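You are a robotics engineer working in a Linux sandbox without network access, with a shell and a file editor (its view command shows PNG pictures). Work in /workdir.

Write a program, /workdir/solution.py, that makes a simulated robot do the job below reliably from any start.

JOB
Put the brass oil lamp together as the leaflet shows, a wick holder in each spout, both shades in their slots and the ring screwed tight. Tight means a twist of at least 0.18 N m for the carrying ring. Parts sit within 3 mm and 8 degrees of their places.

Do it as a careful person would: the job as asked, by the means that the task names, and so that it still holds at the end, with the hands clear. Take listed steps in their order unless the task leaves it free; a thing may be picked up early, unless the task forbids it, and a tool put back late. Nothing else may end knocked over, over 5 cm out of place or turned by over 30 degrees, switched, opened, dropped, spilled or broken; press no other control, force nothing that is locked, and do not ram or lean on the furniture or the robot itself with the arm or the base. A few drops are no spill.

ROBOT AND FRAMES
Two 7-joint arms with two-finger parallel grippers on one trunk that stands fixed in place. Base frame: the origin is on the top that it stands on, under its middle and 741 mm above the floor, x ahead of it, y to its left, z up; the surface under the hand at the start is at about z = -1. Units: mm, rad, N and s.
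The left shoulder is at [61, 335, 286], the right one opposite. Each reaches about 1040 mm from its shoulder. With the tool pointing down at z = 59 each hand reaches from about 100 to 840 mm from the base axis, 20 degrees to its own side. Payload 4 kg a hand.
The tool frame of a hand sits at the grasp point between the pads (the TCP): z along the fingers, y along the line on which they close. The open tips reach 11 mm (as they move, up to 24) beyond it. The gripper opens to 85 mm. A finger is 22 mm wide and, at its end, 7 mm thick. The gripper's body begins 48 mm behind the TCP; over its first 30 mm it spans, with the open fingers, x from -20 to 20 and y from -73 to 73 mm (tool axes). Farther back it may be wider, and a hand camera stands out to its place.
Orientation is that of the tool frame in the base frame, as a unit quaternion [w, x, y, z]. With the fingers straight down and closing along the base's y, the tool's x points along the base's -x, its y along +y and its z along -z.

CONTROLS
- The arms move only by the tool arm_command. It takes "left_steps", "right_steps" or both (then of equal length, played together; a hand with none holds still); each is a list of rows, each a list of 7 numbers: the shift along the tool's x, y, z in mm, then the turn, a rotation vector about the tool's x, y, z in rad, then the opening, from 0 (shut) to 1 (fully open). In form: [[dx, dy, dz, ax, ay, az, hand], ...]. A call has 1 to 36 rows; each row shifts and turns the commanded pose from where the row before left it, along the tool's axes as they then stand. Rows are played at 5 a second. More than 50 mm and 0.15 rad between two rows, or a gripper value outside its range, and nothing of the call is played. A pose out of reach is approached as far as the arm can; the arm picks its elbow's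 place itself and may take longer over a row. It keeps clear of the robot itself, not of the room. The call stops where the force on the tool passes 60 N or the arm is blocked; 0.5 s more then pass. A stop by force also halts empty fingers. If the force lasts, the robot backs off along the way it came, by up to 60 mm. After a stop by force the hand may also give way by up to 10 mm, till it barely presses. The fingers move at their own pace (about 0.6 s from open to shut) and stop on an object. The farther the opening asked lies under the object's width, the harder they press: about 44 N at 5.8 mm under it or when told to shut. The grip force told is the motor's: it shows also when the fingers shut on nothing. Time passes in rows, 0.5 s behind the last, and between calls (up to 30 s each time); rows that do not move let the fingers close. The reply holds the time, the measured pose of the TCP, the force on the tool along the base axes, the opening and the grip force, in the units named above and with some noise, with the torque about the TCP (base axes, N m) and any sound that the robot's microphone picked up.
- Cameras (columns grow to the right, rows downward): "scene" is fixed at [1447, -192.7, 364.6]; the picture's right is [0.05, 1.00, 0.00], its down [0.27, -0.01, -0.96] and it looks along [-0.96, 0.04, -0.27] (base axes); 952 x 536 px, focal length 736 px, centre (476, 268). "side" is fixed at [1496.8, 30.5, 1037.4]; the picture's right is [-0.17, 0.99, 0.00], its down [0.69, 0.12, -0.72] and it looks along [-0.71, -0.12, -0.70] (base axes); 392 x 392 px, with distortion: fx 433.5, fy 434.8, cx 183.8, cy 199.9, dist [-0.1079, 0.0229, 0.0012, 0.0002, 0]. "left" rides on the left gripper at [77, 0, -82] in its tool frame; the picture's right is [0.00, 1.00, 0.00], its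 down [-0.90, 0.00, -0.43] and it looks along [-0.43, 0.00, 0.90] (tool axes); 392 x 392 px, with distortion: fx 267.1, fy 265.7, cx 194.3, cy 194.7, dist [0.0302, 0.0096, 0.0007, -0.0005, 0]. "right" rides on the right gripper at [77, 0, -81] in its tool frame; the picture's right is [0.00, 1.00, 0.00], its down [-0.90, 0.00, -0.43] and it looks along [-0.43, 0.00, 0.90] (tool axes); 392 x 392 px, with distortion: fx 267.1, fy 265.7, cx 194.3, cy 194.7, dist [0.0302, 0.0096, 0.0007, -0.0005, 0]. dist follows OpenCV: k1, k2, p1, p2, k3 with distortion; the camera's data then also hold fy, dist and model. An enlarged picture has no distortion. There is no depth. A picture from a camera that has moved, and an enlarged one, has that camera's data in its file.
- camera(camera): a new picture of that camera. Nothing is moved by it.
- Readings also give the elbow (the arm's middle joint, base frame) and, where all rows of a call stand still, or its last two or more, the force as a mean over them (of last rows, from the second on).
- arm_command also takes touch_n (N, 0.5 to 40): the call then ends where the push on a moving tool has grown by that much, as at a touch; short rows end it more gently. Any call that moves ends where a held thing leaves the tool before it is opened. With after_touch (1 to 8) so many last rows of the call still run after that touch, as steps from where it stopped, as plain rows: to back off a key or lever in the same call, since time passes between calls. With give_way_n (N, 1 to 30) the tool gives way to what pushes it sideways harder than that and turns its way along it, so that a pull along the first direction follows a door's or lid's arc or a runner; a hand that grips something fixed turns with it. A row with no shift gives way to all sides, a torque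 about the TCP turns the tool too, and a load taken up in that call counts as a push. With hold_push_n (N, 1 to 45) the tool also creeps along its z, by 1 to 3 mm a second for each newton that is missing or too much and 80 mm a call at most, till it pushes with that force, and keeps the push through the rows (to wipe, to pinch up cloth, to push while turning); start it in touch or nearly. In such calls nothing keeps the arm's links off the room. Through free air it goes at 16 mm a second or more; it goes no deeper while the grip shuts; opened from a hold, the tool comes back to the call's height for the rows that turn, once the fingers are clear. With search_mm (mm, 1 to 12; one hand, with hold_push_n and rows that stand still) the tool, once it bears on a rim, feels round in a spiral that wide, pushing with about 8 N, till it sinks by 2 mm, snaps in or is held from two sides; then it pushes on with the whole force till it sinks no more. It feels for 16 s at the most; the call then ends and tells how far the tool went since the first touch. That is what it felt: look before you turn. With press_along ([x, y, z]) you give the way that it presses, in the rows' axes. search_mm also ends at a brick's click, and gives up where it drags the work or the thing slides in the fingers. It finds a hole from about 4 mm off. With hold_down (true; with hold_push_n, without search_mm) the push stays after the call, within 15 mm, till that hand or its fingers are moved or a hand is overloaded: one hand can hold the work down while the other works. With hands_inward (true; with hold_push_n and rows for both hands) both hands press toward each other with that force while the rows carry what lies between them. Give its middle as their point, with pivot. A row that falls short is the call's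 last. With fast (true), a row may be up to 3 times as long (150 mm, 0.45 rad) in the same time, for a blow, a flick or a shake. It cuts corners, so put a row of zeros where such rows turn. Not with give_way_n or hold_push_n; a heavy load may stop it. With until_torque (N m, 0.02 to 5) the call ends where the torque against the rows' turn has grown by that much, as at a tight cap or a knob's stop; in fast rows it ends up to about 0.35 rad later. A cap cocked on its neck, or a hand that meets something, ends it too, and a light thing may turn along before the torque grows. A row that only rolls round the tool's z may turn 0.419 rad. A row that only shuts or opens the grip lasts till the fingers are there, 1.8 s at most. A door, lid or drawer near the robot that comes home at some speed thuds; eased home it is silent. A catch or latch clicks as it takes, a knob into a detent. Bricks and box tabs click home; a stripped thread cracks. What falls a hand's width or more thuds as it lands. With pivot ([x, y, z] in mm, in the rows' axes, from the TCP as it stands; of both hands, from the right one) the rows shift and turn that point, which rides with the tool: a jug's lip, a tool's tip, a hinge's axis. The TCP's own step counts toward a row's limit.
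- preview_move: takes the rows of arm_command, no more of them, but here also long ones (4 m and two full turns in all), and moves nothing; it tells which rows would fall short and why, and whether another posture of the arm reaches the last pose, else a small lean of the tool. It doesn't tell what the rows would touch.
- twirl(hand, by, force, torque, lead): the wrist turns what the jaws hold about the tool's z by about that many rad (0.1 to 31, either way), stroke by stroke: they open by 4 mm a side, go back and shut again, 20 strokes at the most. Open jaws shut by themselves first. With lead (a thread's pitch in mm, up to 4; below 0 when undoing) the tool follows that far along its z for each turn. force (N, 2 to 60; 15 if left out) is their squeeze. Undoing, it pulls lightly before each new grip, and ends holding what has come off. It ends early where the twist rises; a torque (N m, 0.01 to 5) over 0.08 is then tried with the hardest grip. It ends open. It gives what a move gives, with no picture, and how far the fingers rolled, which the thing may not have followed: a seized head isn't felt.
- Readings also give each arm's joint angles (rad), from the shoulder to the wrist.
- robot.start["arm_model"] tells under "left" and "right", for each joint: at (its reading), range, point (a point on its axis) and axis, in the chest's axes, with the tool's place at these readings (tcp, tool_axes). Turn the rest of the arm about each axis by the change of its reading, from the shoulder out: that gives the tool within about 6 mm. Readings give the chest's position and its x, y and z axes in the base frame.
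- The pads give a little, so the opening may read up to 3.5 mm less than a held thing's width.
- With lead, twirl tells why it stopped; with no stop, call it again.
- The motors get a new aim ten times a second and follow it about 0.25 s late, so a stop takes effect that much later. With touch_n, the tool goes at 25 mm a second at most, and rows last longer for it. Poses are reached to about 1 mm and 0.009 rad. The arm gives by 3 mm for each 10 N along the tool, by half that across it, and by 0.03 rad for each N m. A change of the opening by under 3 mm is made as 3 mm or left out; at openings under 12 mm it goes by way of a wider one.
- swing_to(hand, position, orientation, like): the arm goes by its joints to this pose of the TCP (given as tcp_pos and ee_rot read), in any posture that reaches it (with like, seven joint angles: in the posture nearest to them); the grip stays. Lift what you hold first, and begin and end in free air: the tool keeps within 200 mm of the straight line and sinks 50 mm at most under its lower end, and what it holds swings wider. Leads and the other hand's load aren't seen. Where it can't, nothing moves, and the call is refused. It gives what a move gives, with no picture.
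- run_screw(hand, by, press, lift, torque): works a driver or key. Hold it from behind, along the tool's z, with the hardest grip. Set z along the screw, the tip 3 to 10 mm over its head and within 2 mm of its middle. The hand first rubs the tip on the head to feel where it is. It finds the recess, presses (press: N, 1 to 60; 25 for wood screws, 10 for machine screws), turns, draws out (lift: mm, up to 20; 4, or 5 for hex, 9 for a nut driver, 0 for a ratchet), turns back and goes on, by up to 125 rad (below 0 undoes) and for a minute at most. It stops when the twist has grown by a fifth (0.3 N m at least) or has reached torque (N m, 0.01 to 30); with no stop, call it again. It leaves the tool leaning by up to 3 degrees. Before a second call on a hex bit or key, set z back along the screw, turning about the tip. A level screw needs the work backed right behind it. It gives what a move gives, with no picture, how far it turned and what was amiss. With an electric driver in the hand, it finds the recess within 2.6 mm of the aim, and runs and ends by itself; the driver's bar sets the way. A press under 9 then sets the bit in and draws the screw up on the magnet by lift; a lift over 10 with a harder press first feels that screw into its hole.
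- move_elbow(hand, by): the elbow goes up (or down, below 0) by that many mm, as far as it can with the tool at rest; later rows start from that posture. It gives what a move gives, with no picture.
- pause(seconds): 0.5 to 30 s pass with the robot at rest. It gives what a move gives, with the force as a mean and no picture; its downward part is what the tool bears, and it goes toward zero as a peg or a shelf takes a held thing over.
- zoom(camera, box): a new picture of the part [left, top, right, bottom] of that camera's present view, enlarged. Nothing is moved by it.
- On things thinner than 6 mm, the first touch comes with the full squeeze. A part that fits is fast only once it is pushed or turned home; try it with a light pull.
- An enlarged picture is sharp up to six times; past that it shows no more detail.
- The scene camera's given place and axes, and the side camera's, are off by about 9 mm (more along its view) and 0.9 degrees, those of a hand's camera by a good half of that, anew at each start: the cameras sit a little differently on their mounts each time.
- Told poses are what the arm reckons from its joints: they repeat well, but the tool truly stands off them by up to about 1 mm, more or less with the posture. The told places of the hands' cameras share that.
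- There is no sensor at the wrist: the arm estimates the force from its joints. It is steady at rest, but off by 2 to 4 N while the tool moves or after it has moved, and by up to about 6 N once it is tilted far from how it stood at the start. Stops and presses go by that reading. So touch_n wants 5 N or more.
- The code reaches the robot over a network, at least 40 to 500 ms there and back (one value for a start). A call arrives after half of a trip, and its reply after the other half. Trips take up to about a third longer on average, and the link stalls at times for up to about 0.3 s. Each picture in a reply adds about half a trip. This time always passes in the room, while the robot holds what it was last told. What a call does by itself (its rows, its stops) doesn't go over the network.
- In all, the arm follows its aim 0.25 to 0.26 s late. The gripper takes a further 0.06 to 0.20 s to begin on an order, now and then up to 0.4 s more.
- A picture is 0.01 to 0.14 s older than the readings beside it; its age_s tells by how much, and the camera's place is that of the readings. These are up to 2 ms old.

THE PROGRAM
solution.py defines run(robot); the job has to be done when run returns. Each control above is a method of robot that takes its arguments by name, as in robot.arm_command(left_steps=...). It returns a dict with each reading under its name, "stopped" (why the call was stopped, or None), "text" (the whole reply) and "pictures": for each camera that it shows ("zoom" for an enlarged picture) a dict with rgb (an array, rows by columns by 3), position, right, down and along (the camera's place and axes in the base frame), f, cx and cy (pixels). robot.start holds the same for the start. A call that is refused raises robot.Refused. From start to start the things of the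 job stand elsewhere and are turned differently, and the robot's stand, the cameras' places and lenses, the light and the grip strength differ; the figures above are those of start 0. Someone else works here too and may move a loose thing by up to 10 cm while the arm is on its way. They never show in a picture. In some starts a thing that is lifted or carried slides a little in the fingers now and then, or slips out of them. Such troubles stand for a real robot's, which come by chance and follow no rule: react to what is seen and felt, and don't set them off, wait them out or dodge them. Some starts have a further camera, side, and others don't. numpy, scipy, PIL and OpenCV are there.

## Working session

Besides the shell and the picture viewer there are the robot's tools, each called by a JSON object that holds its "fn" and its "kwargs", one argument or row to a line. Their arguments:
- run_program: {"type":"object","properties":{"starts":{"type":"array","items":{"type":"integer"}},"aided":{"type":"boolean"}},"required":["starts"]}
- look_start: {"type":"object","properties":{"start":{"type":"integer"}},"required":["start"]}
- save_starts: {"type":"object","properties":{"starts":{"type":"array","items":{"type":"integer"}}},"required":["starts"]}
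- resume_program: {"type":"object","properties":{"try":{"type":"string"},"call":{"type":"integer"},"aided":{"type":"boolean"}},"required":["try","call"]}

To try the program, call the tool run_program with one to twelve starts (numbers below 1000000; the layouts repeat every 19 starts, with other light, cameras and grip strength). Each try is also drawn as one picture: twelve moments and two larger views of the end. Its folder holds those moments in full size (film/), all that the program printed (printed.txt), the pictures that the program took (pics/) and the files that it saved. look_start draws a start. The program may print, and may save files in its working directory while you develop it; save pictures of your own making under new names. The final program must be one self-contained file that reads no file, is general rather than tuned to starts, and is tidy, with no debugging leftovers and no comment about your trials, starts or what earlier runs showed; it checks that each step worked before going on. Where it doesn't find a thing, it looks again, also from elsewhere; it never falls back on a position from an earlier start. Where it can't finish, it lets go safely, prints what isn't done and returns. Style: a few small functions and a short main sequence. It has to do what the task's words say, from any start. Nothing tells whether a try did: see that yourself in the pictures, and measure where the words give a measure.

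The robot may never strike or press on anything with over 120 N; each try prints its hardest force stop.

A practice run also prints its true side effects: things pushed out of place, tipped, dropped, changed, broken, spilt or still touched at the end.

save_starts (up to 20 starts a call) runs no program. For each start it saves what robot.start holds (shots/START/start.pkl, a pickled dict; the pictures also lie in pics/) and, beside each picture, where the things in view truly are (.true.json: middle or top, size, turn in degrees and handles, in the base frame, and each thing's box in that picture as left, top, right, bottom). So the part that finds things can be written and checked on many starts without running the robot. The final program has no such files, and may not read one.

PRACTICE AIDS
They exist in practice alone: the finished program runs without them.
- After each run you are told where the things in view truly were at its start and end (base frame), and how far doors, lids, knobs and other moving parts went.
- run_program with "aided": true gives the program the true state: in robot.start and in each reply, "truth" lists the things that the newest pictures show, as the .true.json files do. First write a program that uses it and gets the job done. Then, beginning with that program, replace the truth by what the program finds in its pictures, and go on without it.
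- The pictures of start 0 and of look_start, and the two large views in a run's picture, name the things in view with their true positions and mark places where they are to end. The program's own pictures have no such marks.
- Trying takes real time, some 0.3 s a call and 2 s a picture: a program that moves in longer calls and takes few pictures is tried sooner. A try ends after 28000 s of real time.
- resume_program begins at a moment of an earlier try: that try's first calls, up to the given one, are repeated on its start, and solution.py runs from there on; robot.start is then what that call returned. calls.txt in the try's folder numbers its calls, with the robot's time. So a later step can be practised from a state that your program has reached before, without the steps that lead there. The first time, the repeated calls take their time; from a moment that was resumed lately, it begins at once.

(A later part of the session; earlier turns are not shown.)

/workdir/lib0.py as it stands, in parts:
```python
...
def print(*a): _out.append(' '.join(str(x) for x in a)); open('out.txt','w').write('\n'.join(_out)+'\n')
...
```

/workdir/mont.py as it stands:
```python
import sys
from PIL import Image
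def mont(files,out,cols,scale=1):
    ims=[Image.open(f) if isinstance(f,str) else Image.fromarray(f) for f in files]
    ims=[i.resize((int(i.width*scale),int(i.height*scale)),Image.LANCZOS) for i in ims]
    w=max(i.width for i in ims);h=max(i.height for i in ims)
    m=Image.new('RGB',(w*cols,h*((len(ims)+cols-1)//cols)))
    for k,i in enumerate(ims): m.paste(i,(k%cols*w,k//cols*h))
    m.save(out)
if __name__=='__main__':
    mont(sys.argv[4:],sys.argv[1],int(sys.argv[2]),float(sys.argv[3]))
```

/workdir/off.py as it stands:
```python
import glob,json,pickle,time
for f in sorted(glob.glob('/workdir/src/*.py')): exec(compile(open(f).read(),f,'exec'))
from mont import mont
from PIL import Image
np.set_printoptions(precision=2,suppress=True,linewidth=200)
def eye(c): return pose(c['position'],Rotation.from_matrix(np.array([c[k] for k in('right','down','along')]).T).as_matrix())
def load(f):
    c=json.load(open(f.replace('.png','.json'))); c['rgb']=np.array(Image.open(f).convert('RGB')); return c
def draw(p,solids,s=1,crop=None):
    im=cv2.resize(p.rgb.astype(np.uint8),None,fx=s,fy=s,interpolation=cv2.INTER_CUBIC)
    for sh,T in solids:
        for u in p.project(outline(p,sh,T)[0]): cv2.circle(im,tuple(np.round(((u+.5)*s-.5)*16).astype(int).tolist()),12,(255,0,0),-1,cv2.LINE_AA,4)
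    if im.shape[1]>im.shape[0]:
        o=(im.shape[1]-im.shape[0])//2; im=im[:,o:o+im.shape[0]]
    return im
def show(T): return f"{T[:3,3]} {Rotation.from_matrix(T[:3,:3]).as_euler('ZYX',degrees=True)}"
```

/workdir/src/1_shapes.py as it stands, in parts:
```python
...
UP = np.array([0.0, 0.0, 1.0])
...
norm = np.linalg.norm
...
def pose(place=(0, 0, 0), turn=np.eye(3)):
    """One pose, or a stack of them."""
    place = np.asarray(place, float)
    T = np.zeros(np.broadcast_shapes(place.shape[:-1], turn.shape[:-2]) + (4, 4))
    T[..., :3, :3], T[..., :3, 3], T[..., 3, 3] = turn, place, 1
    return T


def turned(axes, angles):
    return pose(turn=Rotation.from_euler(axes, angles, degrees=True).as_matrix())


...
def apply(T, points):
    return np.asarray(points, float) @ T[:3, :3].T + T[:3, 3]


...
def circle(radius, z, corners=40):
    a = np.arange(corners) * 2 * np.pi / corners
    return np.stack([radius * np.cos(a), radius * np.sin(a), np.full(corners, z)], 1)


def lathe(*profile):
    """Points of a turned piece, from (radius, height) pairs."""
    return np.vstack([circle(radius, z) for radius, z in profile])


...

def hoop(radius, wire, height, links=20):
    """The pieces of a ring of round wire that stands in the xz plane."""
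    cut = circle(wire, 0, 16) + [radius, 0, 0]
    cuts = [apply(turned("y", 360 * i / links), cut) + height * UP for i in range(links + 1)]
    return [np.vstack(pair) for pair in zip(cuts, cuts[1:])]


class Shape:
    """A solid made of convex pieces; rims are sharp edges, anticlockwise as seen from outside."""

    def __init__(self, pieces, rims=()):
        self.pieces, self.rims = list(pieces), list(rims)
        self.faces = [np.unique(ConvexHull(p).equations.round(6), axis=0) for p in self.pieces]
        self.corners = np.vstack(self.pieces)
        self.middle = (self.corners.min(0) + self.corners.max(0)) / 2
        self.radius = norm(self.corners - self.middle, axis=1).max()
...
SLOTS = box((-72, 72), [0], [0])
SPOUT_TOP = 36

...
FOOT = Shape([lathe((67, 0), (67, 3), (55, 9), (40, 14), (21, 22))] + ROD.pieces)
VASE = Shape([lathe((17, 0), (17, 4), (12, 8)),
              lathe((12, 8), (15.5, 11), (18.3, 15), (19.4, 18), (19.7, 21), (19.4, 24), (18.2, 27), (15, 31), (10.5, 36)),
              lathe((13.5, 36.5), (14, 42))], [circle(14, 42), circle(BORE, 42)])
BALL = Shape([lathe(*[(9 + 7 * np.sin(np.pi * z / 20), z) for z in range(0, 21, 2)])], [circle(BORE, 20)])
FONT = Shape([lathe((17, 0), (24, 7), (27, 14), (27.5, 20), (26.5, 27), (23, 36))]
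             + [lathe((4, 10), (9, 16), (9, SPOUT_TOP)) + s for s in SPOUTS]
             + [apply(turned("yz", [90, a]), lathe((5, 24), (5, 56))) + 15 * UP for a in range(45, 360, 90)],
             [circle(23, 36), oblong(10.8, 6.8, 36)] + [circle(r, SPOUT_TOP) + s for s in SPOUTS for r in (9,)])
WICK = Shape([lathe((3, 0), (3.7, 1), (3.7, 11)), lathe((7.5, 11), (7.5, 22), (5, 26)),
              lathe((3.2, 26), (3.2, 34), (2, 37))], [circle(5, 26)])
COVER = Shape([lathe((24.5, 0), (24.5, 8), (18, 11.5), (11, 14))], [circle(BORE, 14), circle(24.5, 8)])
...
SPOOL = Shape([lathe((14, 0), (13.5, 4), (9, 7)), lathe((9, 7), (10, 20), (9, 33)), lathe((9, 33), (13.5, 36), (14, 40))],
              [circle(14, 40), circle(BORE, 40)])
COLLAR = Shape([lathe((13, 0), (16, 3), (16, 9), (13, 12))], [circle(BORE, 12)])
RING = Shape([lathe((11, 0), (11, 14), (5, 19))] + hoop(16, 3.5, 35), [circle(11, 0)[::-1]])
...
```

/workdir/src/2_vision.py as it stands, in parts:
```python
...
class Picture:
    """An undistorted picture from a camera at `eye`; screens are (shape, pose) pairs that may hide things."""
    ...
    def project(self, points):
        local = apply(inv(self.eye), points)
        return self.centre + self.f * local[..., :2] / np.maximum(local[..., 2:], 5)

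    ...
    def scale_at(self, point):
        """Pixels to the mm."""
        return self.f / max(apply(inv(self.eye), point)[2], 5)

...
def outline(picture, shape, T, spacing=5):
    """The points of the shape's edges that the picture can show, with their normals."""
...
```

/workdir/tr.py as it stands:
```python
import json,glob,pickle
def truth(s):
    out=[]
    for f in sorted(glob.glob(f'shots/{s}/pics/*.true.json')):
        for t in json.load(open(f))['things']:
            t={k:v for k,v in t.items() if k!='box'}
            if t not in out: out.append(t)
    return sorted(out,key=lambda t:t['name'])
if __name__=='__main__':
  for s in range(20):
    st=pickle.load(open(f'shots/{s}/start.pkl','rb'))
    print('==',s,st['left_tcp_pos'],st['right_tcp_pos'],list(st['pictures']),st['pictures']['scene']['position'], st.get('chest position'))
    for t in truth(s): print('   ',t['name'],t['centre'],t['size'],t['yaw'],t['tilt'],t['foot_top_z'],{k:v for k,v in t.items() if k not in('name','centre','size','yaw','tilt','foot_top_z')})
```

View /tmp/b.png

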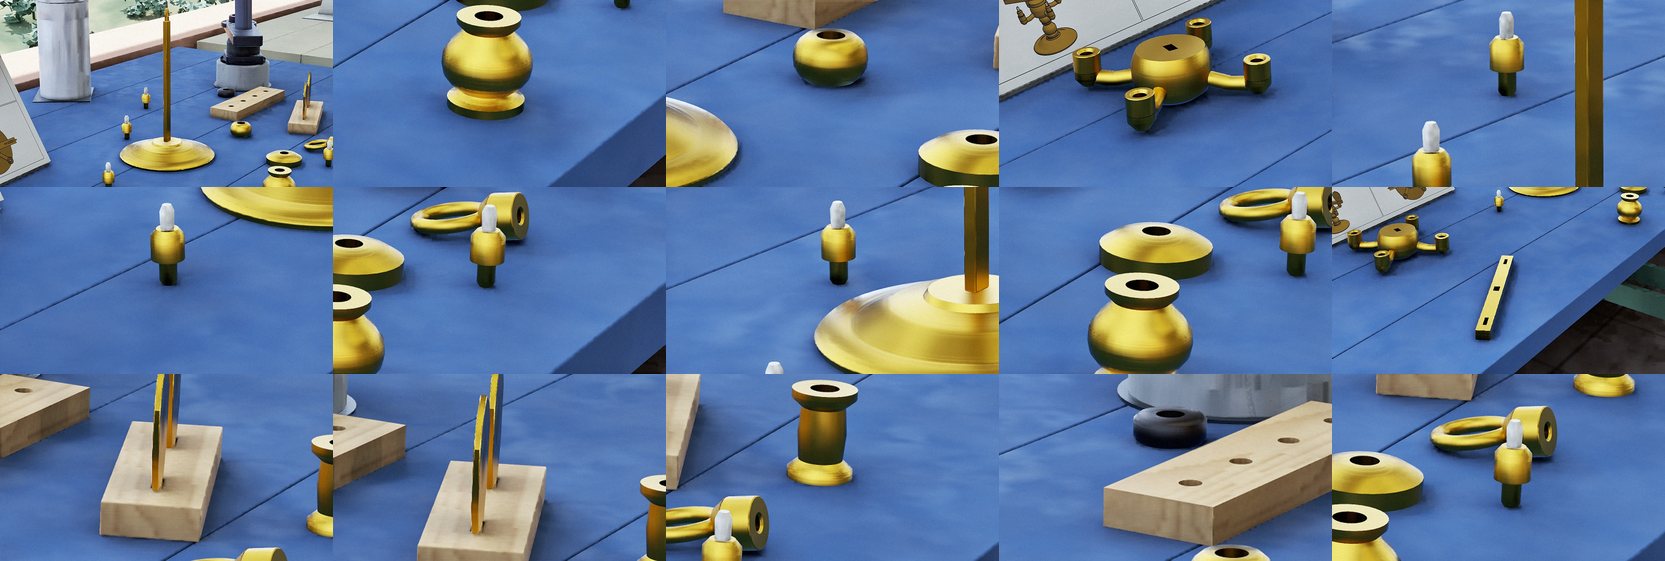

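View /tmp/a.png

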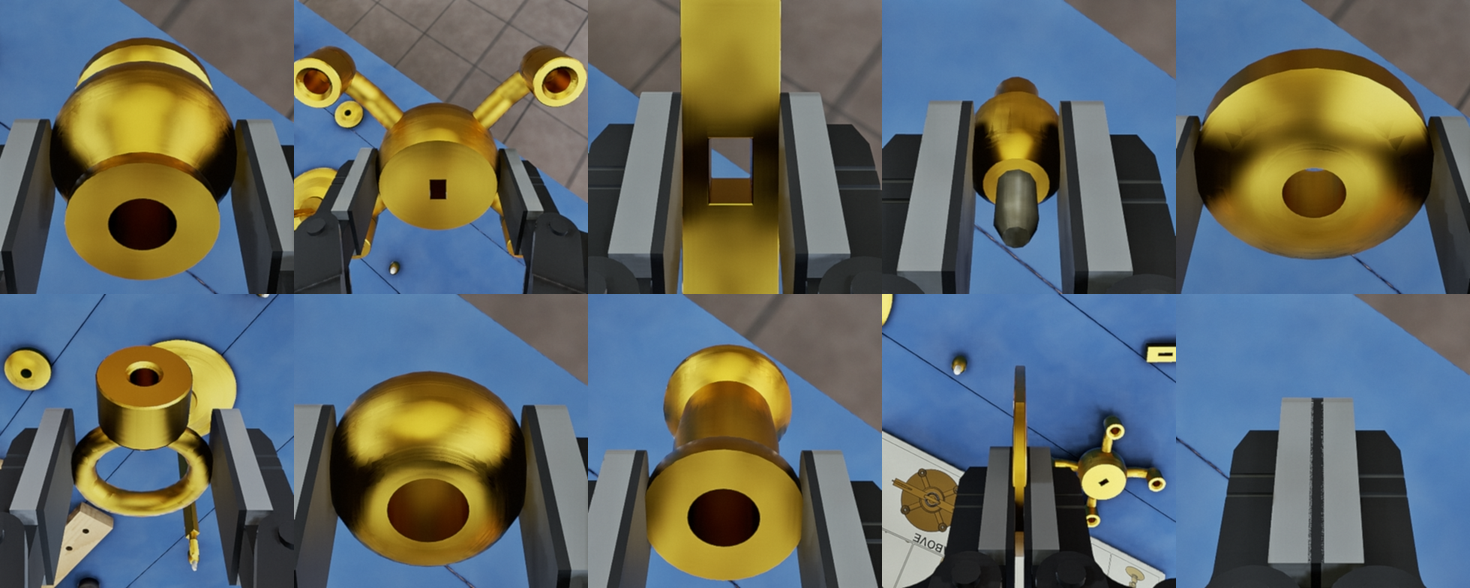

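```bash
cd /workdir && python - <<'E'
import re
s=open('src/1_shapes.py').read()
a=s.index('def hoop'); b=s.index('class Shape')
s=s[:a]+'''def hoop(radius, wire, height, links=16):
    """The overlapping pieces of a ring of round wire that stands in the xz plane."""
    cut = circle(wire, 0, 16) + [radius, 0, 0]
    return [np.vstack([apply(turned("y", 360 * (i + part) / links), cut) for part in (-0.7, 0, 0.7)]) + height * UP
            for i in range(links)]


'''+s[b:]
s=s.replace('SPOUT_TOP = 36','SPOUT_TOP = 30').replace("lathe((4, 10), (9, 16), (9, SPOUT_TOP))","lathe((4, 3), (9, 12), (9, SPOUT_TOP))").replace("+ 15 * UP for a","+ 11 * UP for a")
open('src/1_shapes.py','w').write(s)
E
cat > ov1.py <<'E'
exec(open('off.py').read())
from tr import truth
import sys
F='runs/005_start0/pics/%03d_zoom.png'
Z=-1
items={'vase':(4,VASE,(583,-25),0),'ball':(5,BALL,(317,-40),0),'font':(6,FONT,(690,-364),-143),'wick':(8,WICK,(537,-231),0),'cover':(11,COVER,(440,6),0),'spool':(16,SPOOL,(300,143),0),'collar':(17,COLLAR,(82,-39),0),'ring':(18,RING,(388,69),-34),'foot':(10,FOOT,(407,-155),144)}
c=load(F%4); p=Picture(c,eye(c)); g=pose((583,-25,Z)); f=Fit(VASE,g,[p],(8,8,.01,.01,.01,.01),p.eye[:3,:3]); d=f.pose[:3,3]-g[:3,3]
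e=p.eye[:3,3]; a=g[:3,3]-e; b=a+d; Rc=Rotation.from_rotvec(np.cross(b,a)/norm(a)/norm(b)).as_matrix()
ims=[]
for k in sys.argv[1:]:
    i,sh,xy,yaw=items[k]; c=load(F%i); E=eye(c); E[:3,:3]=Rc@E[:3,:3]; p=Picture(c,E)
    g=pose((*xy,Z))@turned('z',yaw)
    if k=='ring': g=pose((*xy,7))@turned('z',yaw)@turned('x',101)@pose((0,0,-27.5))
    f=Fit(sh,g,[p],(3,3,.01,.5,.5,.5),p.eye[:3,:3]); print(k,show(f.pose),f.quality)
    m=apply(f.pose,sh.middle); 
    if k=='foot': m=f.pose[:3,3]+[0,-30,10]
    u=p.project(m); r=min(sh.radius if k!='foot' else 45,75)*p.scale_at(m)*1.05
    s=500/(2*r); o=u-r
    im=cv2.warpAffine(p.rgb.astype(np.uint8),np.array([[s,0,-o[0]*s],[0,s,-o[1]*s]]),(500,500),flags=cv2.INTER_CUBIC)
    for q in p.project(outline(p,sh,f.pose,spacing=7/s)[0]): cv2.circle(im,tuple(np.round((q-o)*s*16).astype(int).tolist()),14,(255,0,0),-1,cv2.LINE_AA,4)
    cv2.putText(im,'%.1f px/mm'%(s*p.scale_at(m)),(2,14),0,.5,(255,255,255))
    ims.append(im)
mont(ims,'/tmp/a.png',min(3,len(ims)))
E
python ov1.py ball wick cover collar ring foot
```

```text
ball [317.69 -34.26  -2.2 ] [-0.   -0.25 -0.1 ] 0.7903881649940442
wick [ 536.88 -225.21    0.52] [-0.03 -0.07 -0.01] 0.7117894241909781
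cover [440.16   7.49  -1.26] [-0.   -0.04 -0.3 ] 0.6335553099940482
collar [ 83.16 -29.58  -3.37] [ 0.    0.19 -0.29] 0.7564163113633792
ring [403.41  92.68  11.2 ] [-33.93  -0.63 101.23] 0.5766099554334962
foot [ 406.96 -148.     -1.88] [144.1   -0.29   0.22] 0.5089478075952458
```

View /tmp/a.png

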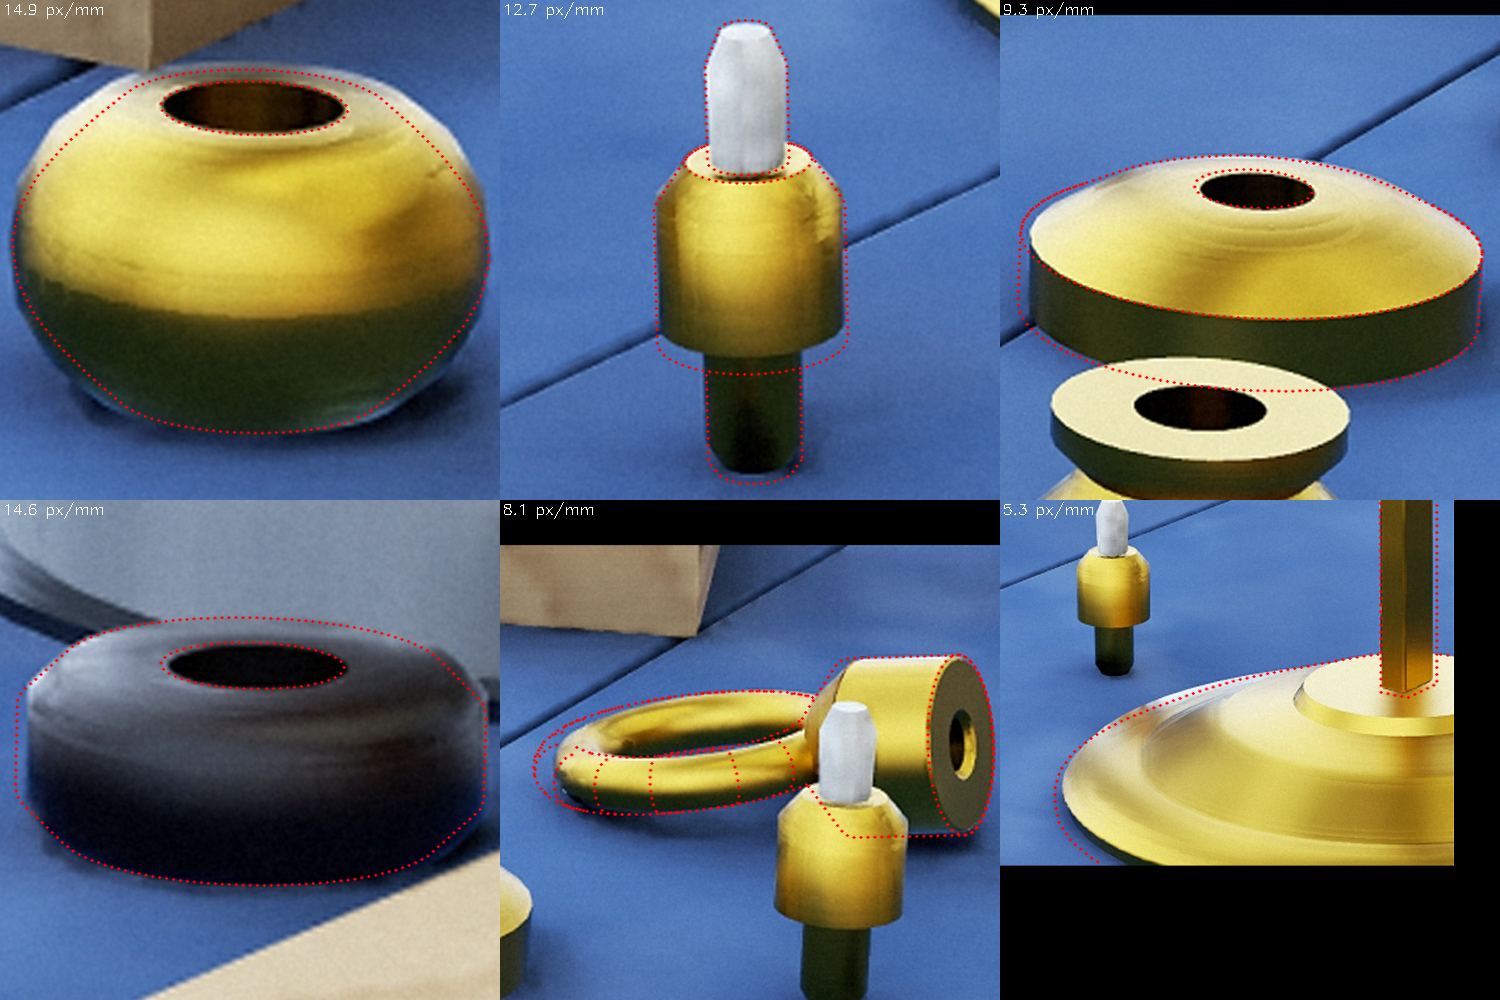

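```bash
cd /workdir && cat > plan.py <<'E'
from tr import truth
import numpy as np,cv2
from mont import mont
ims=[]
for s in range(19):
    im=np.full((280,330,3),255,np.uint8)
    P=lambda x,y:(int(130-y/5),int(230-x/5))
    for v in range(-1000,1001,500): cv2.line(im,P(v,-2000),P(v,2000),(220,)*3); cv2.line(im,P(-2000,v),P(2000,v),(220,)*3)
    for x,y in((0,0),(60,330),(60,-330)): cv2.circle(im,P(x,y),10,(128,128,128),-1)
    for t in truth(s):
        c=t['centre'];a=np.radians(t['yaw']);u=np.array([np.cos(a),np.sin(a)]);v=np.array([-u[1],u[0]])
        pts=[P(*(c[:2]+i*u*t['size'][0]/2+j*v*t['size'][1]/2)) for i,j in((1,1),(1,-1),(-1,-1),(-1,1))]
        n=t['name']; col=(255,0,0) if 'foot' in n else (0,150,0) if 'wick' in n else (0,0,255) if 'ring' in n else (200,0,200) if 'vase' in n or 'ball' in n else (0,0,0)
        cv2.polylines(im,[np.array(pts)],True,col)
    cv2.putText(im,str(s),(3,14),0,.5,(0,0,0)); im[-1]=0; im[:,-1]=0
    ims.append(im)
mont(ims,'/tmp/a.png',5)
E
python plan.py; python mont.py /tmp/b.png 5 0.33 shots/{0..18}/pics/000_scene.png
```

```text
(no output)
```

View /tmp/a.png

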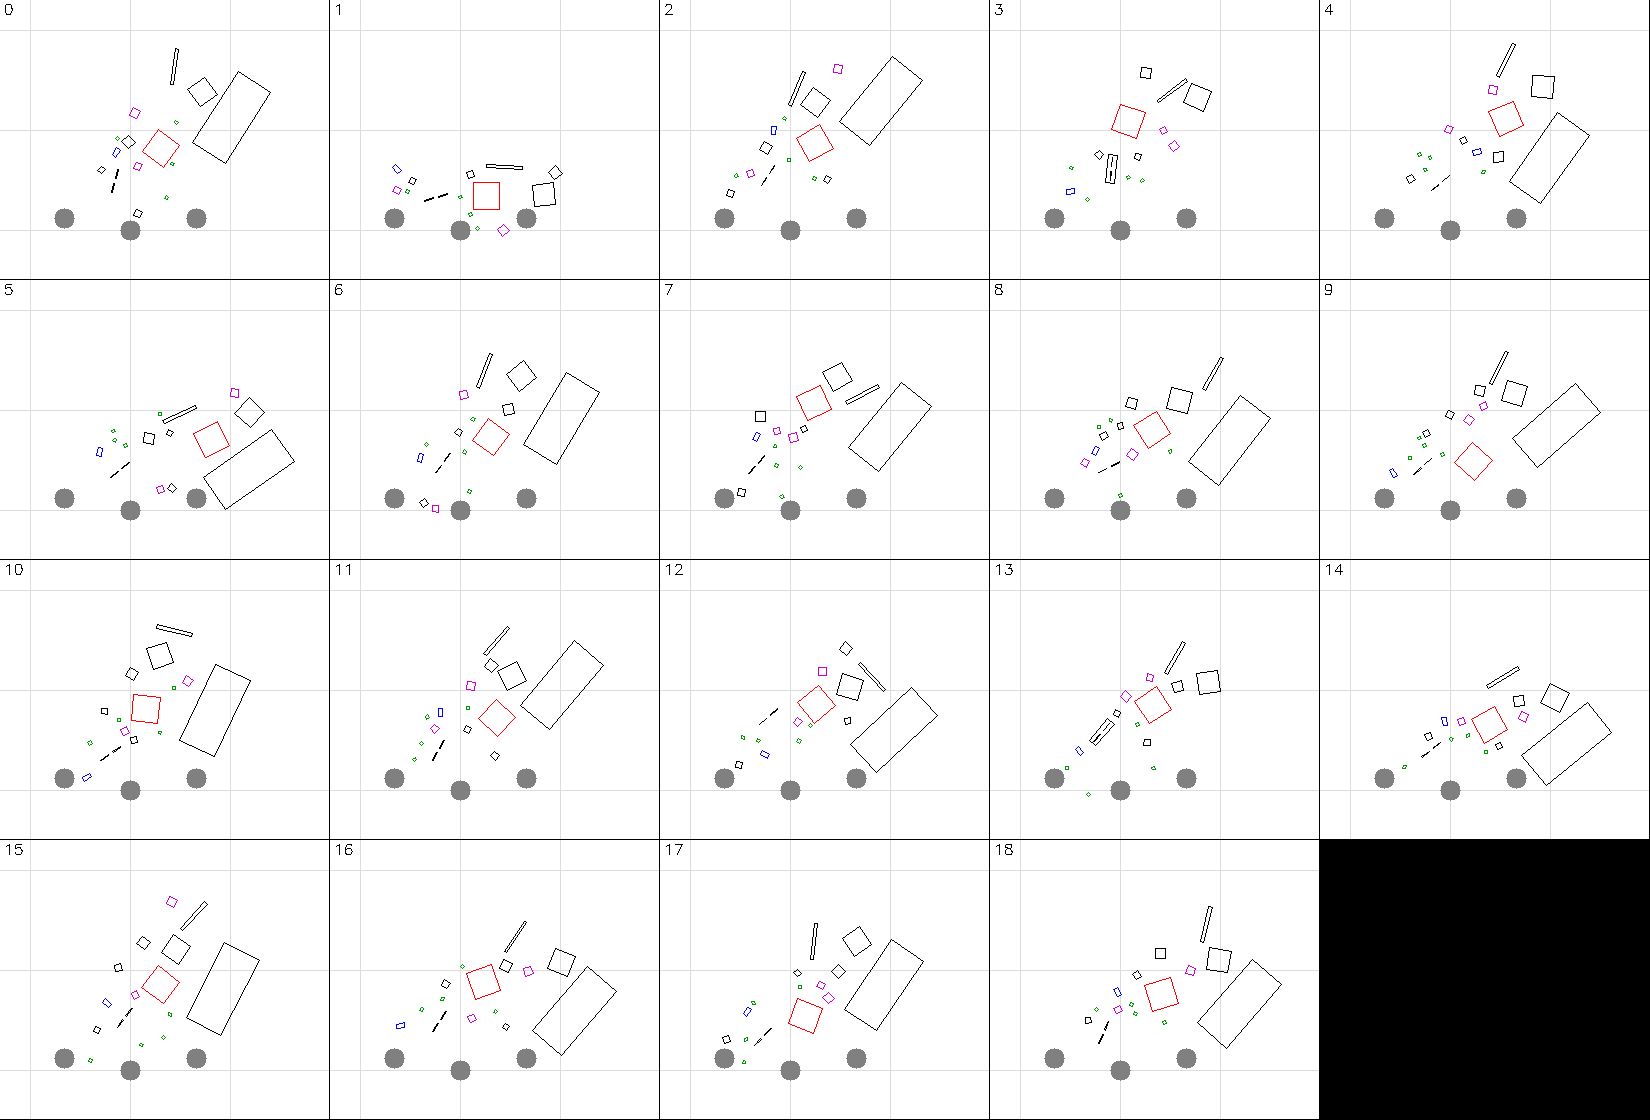

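View /tmp/b.png

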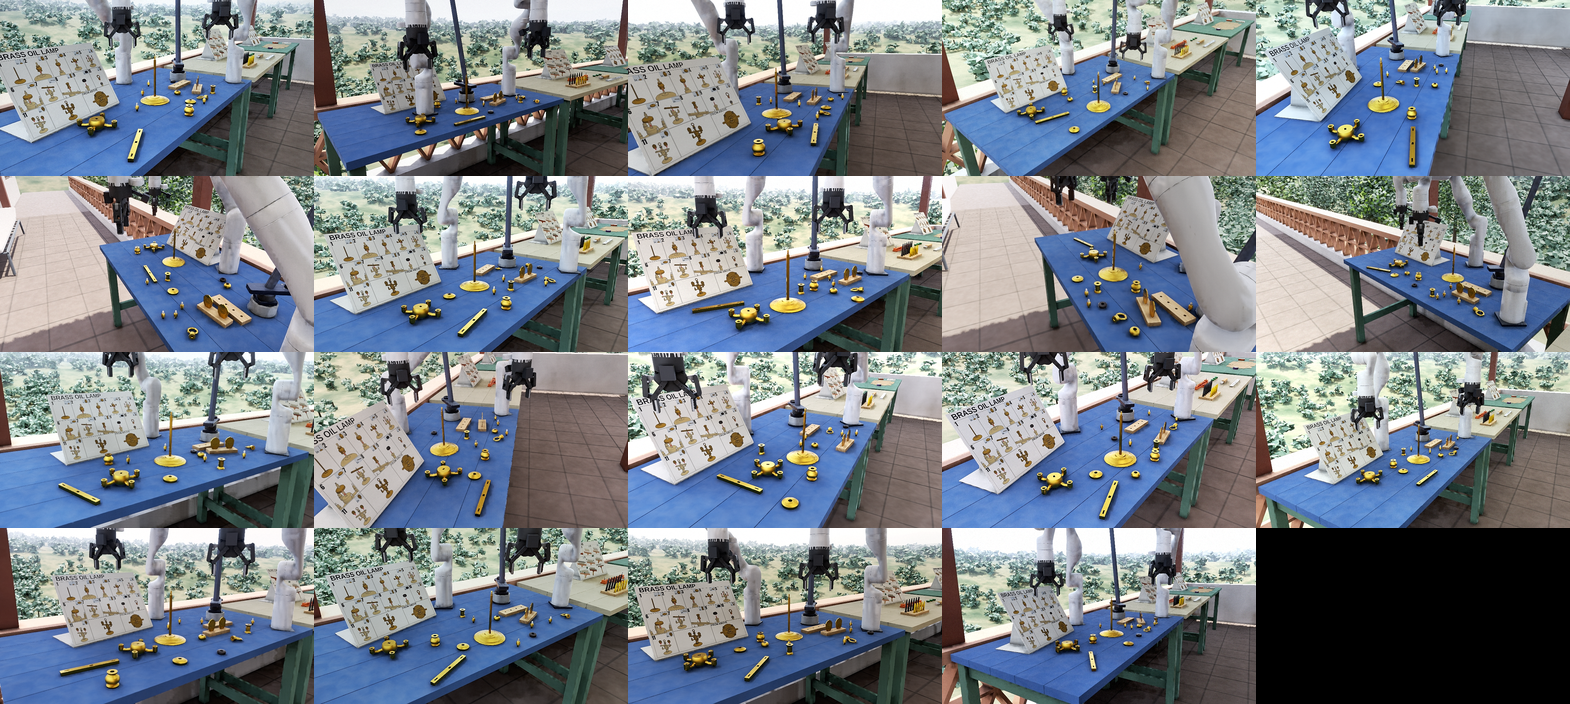

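```bash
cd /workdir && cat > ov2.py <<'E'
exec(open('off.py').read())
def q2R(q): return Rotation.from_quat([q[1],q[2],q[3],q[0]]).as_matrix()
def tip_depth(w): return np.sqrt(57.15**2-(w/2-5.1)**2)-32.6
def pads(w):
    tip=tip_depth(w); pieces=[];rims=[]
    for side in(-1,1):
        arc=[(7+4*np.cos(a),tip-4+4*np.sin(a)) for a in np.linspace(0,np.pi/2,7)]+[(11,tip-37.5)]
        pieces.append(np.vstack([box((-x,x),(side*(w/2+.8),side*(w/2+5.7)),[z]) for x,z in arc]))
    return Shape(pieces,rims)
if __name__=='__main__':
  ims=[]
  for run,sl in(('006_start0',slice(0,3)),('007_start19',slice(0,3))):
    L=[p for p in pickle.load(open(f'runs/{run}/log.pkl','rb')) if p['tag'].startswith('pad')][sl]
    for c in L:
        T=pose(*c['tcp']); p=Picture(c,inv(T)@eye(c)); sh=pads(c['w'])
        f=Fit(sh,np.eye(4),[p],(4,4,4,.3,.3,.3)); print(c['name'],c['w'],show(f.pose),f.quality)
        ims.append(draw(p,[(sh,f.pose)],1.2))
  mont(ims,'/tmp/a.png',3)
E
python ov2.py
```

```text
right 85.1 [-10.5   -3.9    4.19] [0.14 0.12 0.24] 0.7247706422018348
right 85.1 [-10.38   2.61   3.86] [ 0.05 -0.11 -0.1 ] 0.6636069421063769
right 0.0 [ 0.07 -0.47 -5.15] [ 0.49 -0.02  0.34] 0.8008118902643522
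right 85.1 [1.65 2.66 6.45] [ 0.12  0.06 -0.06] 0.5814417153060865
right 85.1 [ 8.08 -1.39  1.02] [ 0.23 -0.03 -0.04] 0.7257472008166698
right 0.0 [1.82 2.43 5.26] [-0.26  0.01 -0.05] 0.5748262002616
```

View /tmp/a.png

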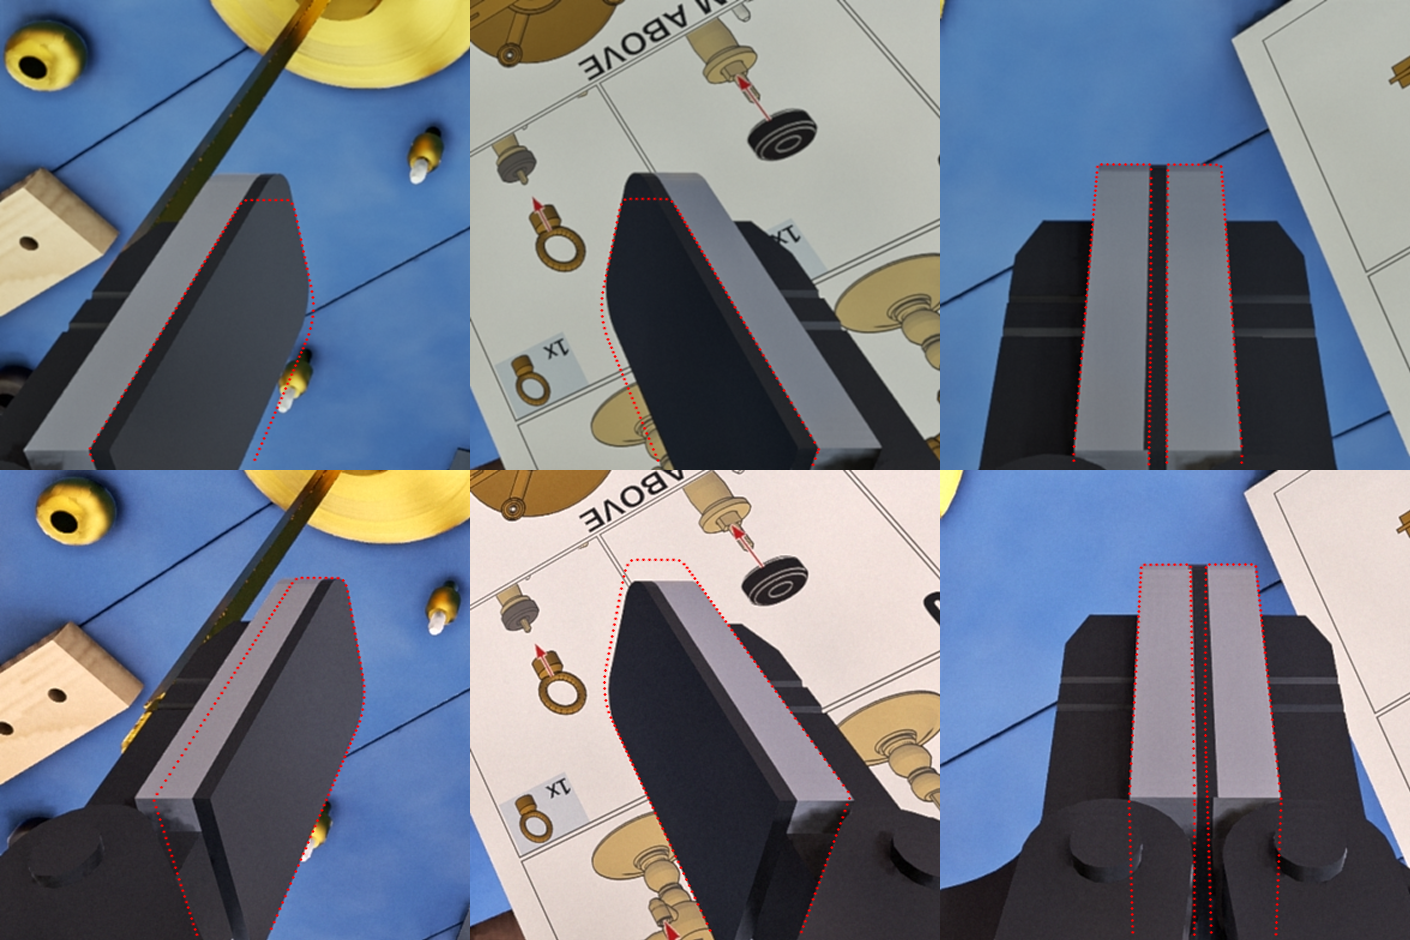

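```bash
cd /workdir && cat > ov2.py <<'E'
exec(open('off.py').read())
from scipy.optimize import least_squares
def tip_depth(w): return np.sqrt(57.15**2-(w/2-5.1)**2)-32.6
L=[p for p in pickle.load(open(f'runs/007_start19/log.pkl','rb')) if p['tag'].startswith('pad')][:3]
P=[Picture(c,inv(pose(*c['tcp']))@eye(c)) for c in L]
# picture, side, which y, pixel in montage
obs=[(0,-1,2,(135,798)),(0,-1,1,(193,798)),(0,-1,0,(209,798)),(1,1,2,(853,799)),(1,1,1,(796,799)),(1,1,0,(781,799)),(2,-1,2,(1130,797)),(2,-1,1,(1196,797)),(2,1,1,(1217,797)),(2,1,2,(1282,797))]
tips=[(0,-1,(305,578)),(1,1,(660,580)),(2,1,(1230,564))]
px=lambda i,u:(np.array(u)-[470*i,470])/1.2-.4
def res(x):
    r=[]
    for i,s,k,u in obs:
        w=L[i]['w']; r+=list(P[i].project(np.array([11,s*(w/2+[0,x[3],x[4]][k]+(x[6] if i<2 else 0)),tip_depth(w)-x[5]])+x[:3])-px(i,u))
    for i,s,u in tips:
        w=L[i]['w']; r+=[(P[i].project(np.array([7+4*.82,s*(w/2+4),tip_depth(w)-4+4*.57])+x[:3])-px(i,u))[1]]
    return r+[x[6]*3,(x[5]-37.5)*1]
o=least_squares(res,[0,0,0,1,6,37.5,0]);print(o.x,o.fun)
E
python ov2.py
```

```text
[ 0.1   2.44  8.53  0.93  6.06 38.11  1.83] [ 3.37  1.9   2.28  1.87 -2.45  1.86 -1.    0.88 -0.75  0.91  3.15  0.92 -2.65 -1.75 -2.49 -1.79  0.1  -1.8   1.09 -1.84  1.43 -0.28 -0.9   5.49  0.61]
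```

```bash
cd /workdir && cat > ov2.py <<'E'
exec(open('off.py').read())
def tip_depth(w): return np.sqrt(55**2-(w/2-9)**2)-31
def pad_marks(w):
    tip=tip_depth(w)
    return Shape([box((10.98,11),side*(w/2+np.array(ys)),(tip-38,tip-2.7)) for side in(-1,1) for ys in((0,.95),(.95,6.05))])
ims=[]
for run in('006_start0','007_start19'):
  for c in pickle.load(open(f'runs/{run}/log.pkl','rb')):
    if not c['tag'].startswith(('in','padshut')): continue
    p=Picture(c,inv(pose(*c['tcp']))@eye(c)); sh=pad_marks(c['w']); t=time.time()
    fs=sorted([Fit(sh,pose(RANDOM.normal(size=3)*4),[p],(3,3,3,.1,.1,.1)) for i in range(16)],key=lambda f:-f.quality); f=fs[0]
    print(c['name'],c['tag'],c['w'],show(f.pose),np.array([f.quality for f in fs[:8]]),round(time.time()-t,1))
    ims.append(draw(p,[(sh,f.pose)],.75))
mont(ims,'/tmp/a.png',5)
E
python ov2.py
```

```text
right padshut 0.0 [-3.84 -0.47  0.42] [0.   0.03 0.1 ] [0.55 0.55 0.55 0.55 0.55 0.55 0.55 0.55] 1.0
left padshut 0.0 [-10.17  -4.4    0.37] [0.   0.   0.01] [0.66 0.55 0.54 0.54 0.53 0.52 0.46 0.45] 0.9
right in vase 39.1 [ 1.72 -0.66 -7.69] [0.02 0.01 0.09] [0.72 0.72 0.72 0.72 0.72 0.72 0.7  0.7 ] 0.8
right in font 54.7 [ 1.17 -0.38 -6.18] [-0.   -0.    0.01] [0.81 0.81 0.81 0.79 0.71 0.7  0.7  0.7 ] 0.8
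right in arm 16.0 [-1.27  0.1  -2.51] [ 0.04 -0.02  0.03] [0.71 0.7  0.7  0.7  0.69 0.69 0.58 0.57] 1.0
right in wick 14.8 [ 0.03 -0.58 -5.04] [ 0.01 -0.03  0.22] [0.73 0.72 0.72 0.72 0.62 0.61 0.61 0.57] 0.9
right in cover 48.6 [-1.   -0.08 -4.09] [ 0.03 -0.   -0.01] [0.69 0.68 0.66 0.65 0.65 0.65 0.65 0.65] 0.8
right in ring 38.8 [ 0.05 -0.86 -4.33] [ 0.02 -0.01  0.02] [0.74 0.74 0.74 0.74 0.74 0.73 0.73 0.73] 0.8
right in ball 31.9 [ 0.7  -0.73 -5.79] [ 0.05 -0.01  0.06] [0.69 0.69 0.69 0.69 0.68 0.68 0.68 0.68] 0.8
right in spool 27.4 [ 1.35 -0.72 -6.86] [ 0.04 -0.    0.04] [0.76 0.76 0.75 0.75 0.75 0.75 0.68 0.68] 0.8
right in shade 2.7 [ 2.51 -0.37 -8.02] [ 0.   -0.02  0.03] [0.77 0.77 0.77 0.76 0.7  0.69 0.69 0.69] 0.9
right in collar 0.0 [-3.56 -1.06  0.37] [ 0.01 -0.03  0.08] [0.71 0.71 0.71 0.71 0.7  0.7  0.7  0.7 ] 0.9
right padshut 0.0 [-1.92  2.51 11.53] [ 0.01 -0.01  0.03] [0.56 0.54 0.52 0.52 0.49 0.49 0.48 0.47] 0.9
right in vase 39.1 [2.13 2.27 4.36] [ 0.   -0.01  0.08] [0.75 0.74 0.73 0.72 0.72 0.71 0.71 0.7 ] 0.8
right in ball 0.0 [-1.37  2.37 10.62] [0.01 0.01 0.03] [0.76 0.67 0.6  0.6  0.59 0.48 0.48 0.47] 0.8
right in font 0.0 [-0.79  2.35  9.52] [ 0.   -0.01  0.  ] [0.91 0.89 0.88 0.88 0.84 0.76 0.75 0.74] 0.7
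right in wick 0.0 [0.23 2.04 9.18] [ 0.   -0.04  0.  ] [0.55 0.53 0.52 0.52 0.44 0.43 0.43 0.43] 0.8
right in cover 0.0 [-1.15  2.29 10.27] [0.   0.03 0.02] [0.71 0.71 0.7  0.7  0.7  0.7  0.7  0.7 ] 0.8
right in arm 16.0 [4.67 2.1  3.24] [ 0.03  0.   -0.01] [0.7  0.7  0.67 0.67 0.67 0.64 0.64 0.63] 0.9
right in spool 0.0 [-0.47  2.2   9.57] [0.   0.01 0.01] [0.77 0.77 0.74 0.72 0.6  0.59 0.58 0.56] 0.9
right in ring 0.0 [-0.9   2.63  9.81] [ 0.    0.02 -0.  ] [0.77 0.74 0.74 0.73 0.72 0.58 0.58 0.57] 0.8
right in shade 0.0 [2.84 3.02 2.44] [-0.   -0.01 -0.01] [0.71 0.7  0.69 0.68 0.67 0.67 0.66 0.64] 0.8
```

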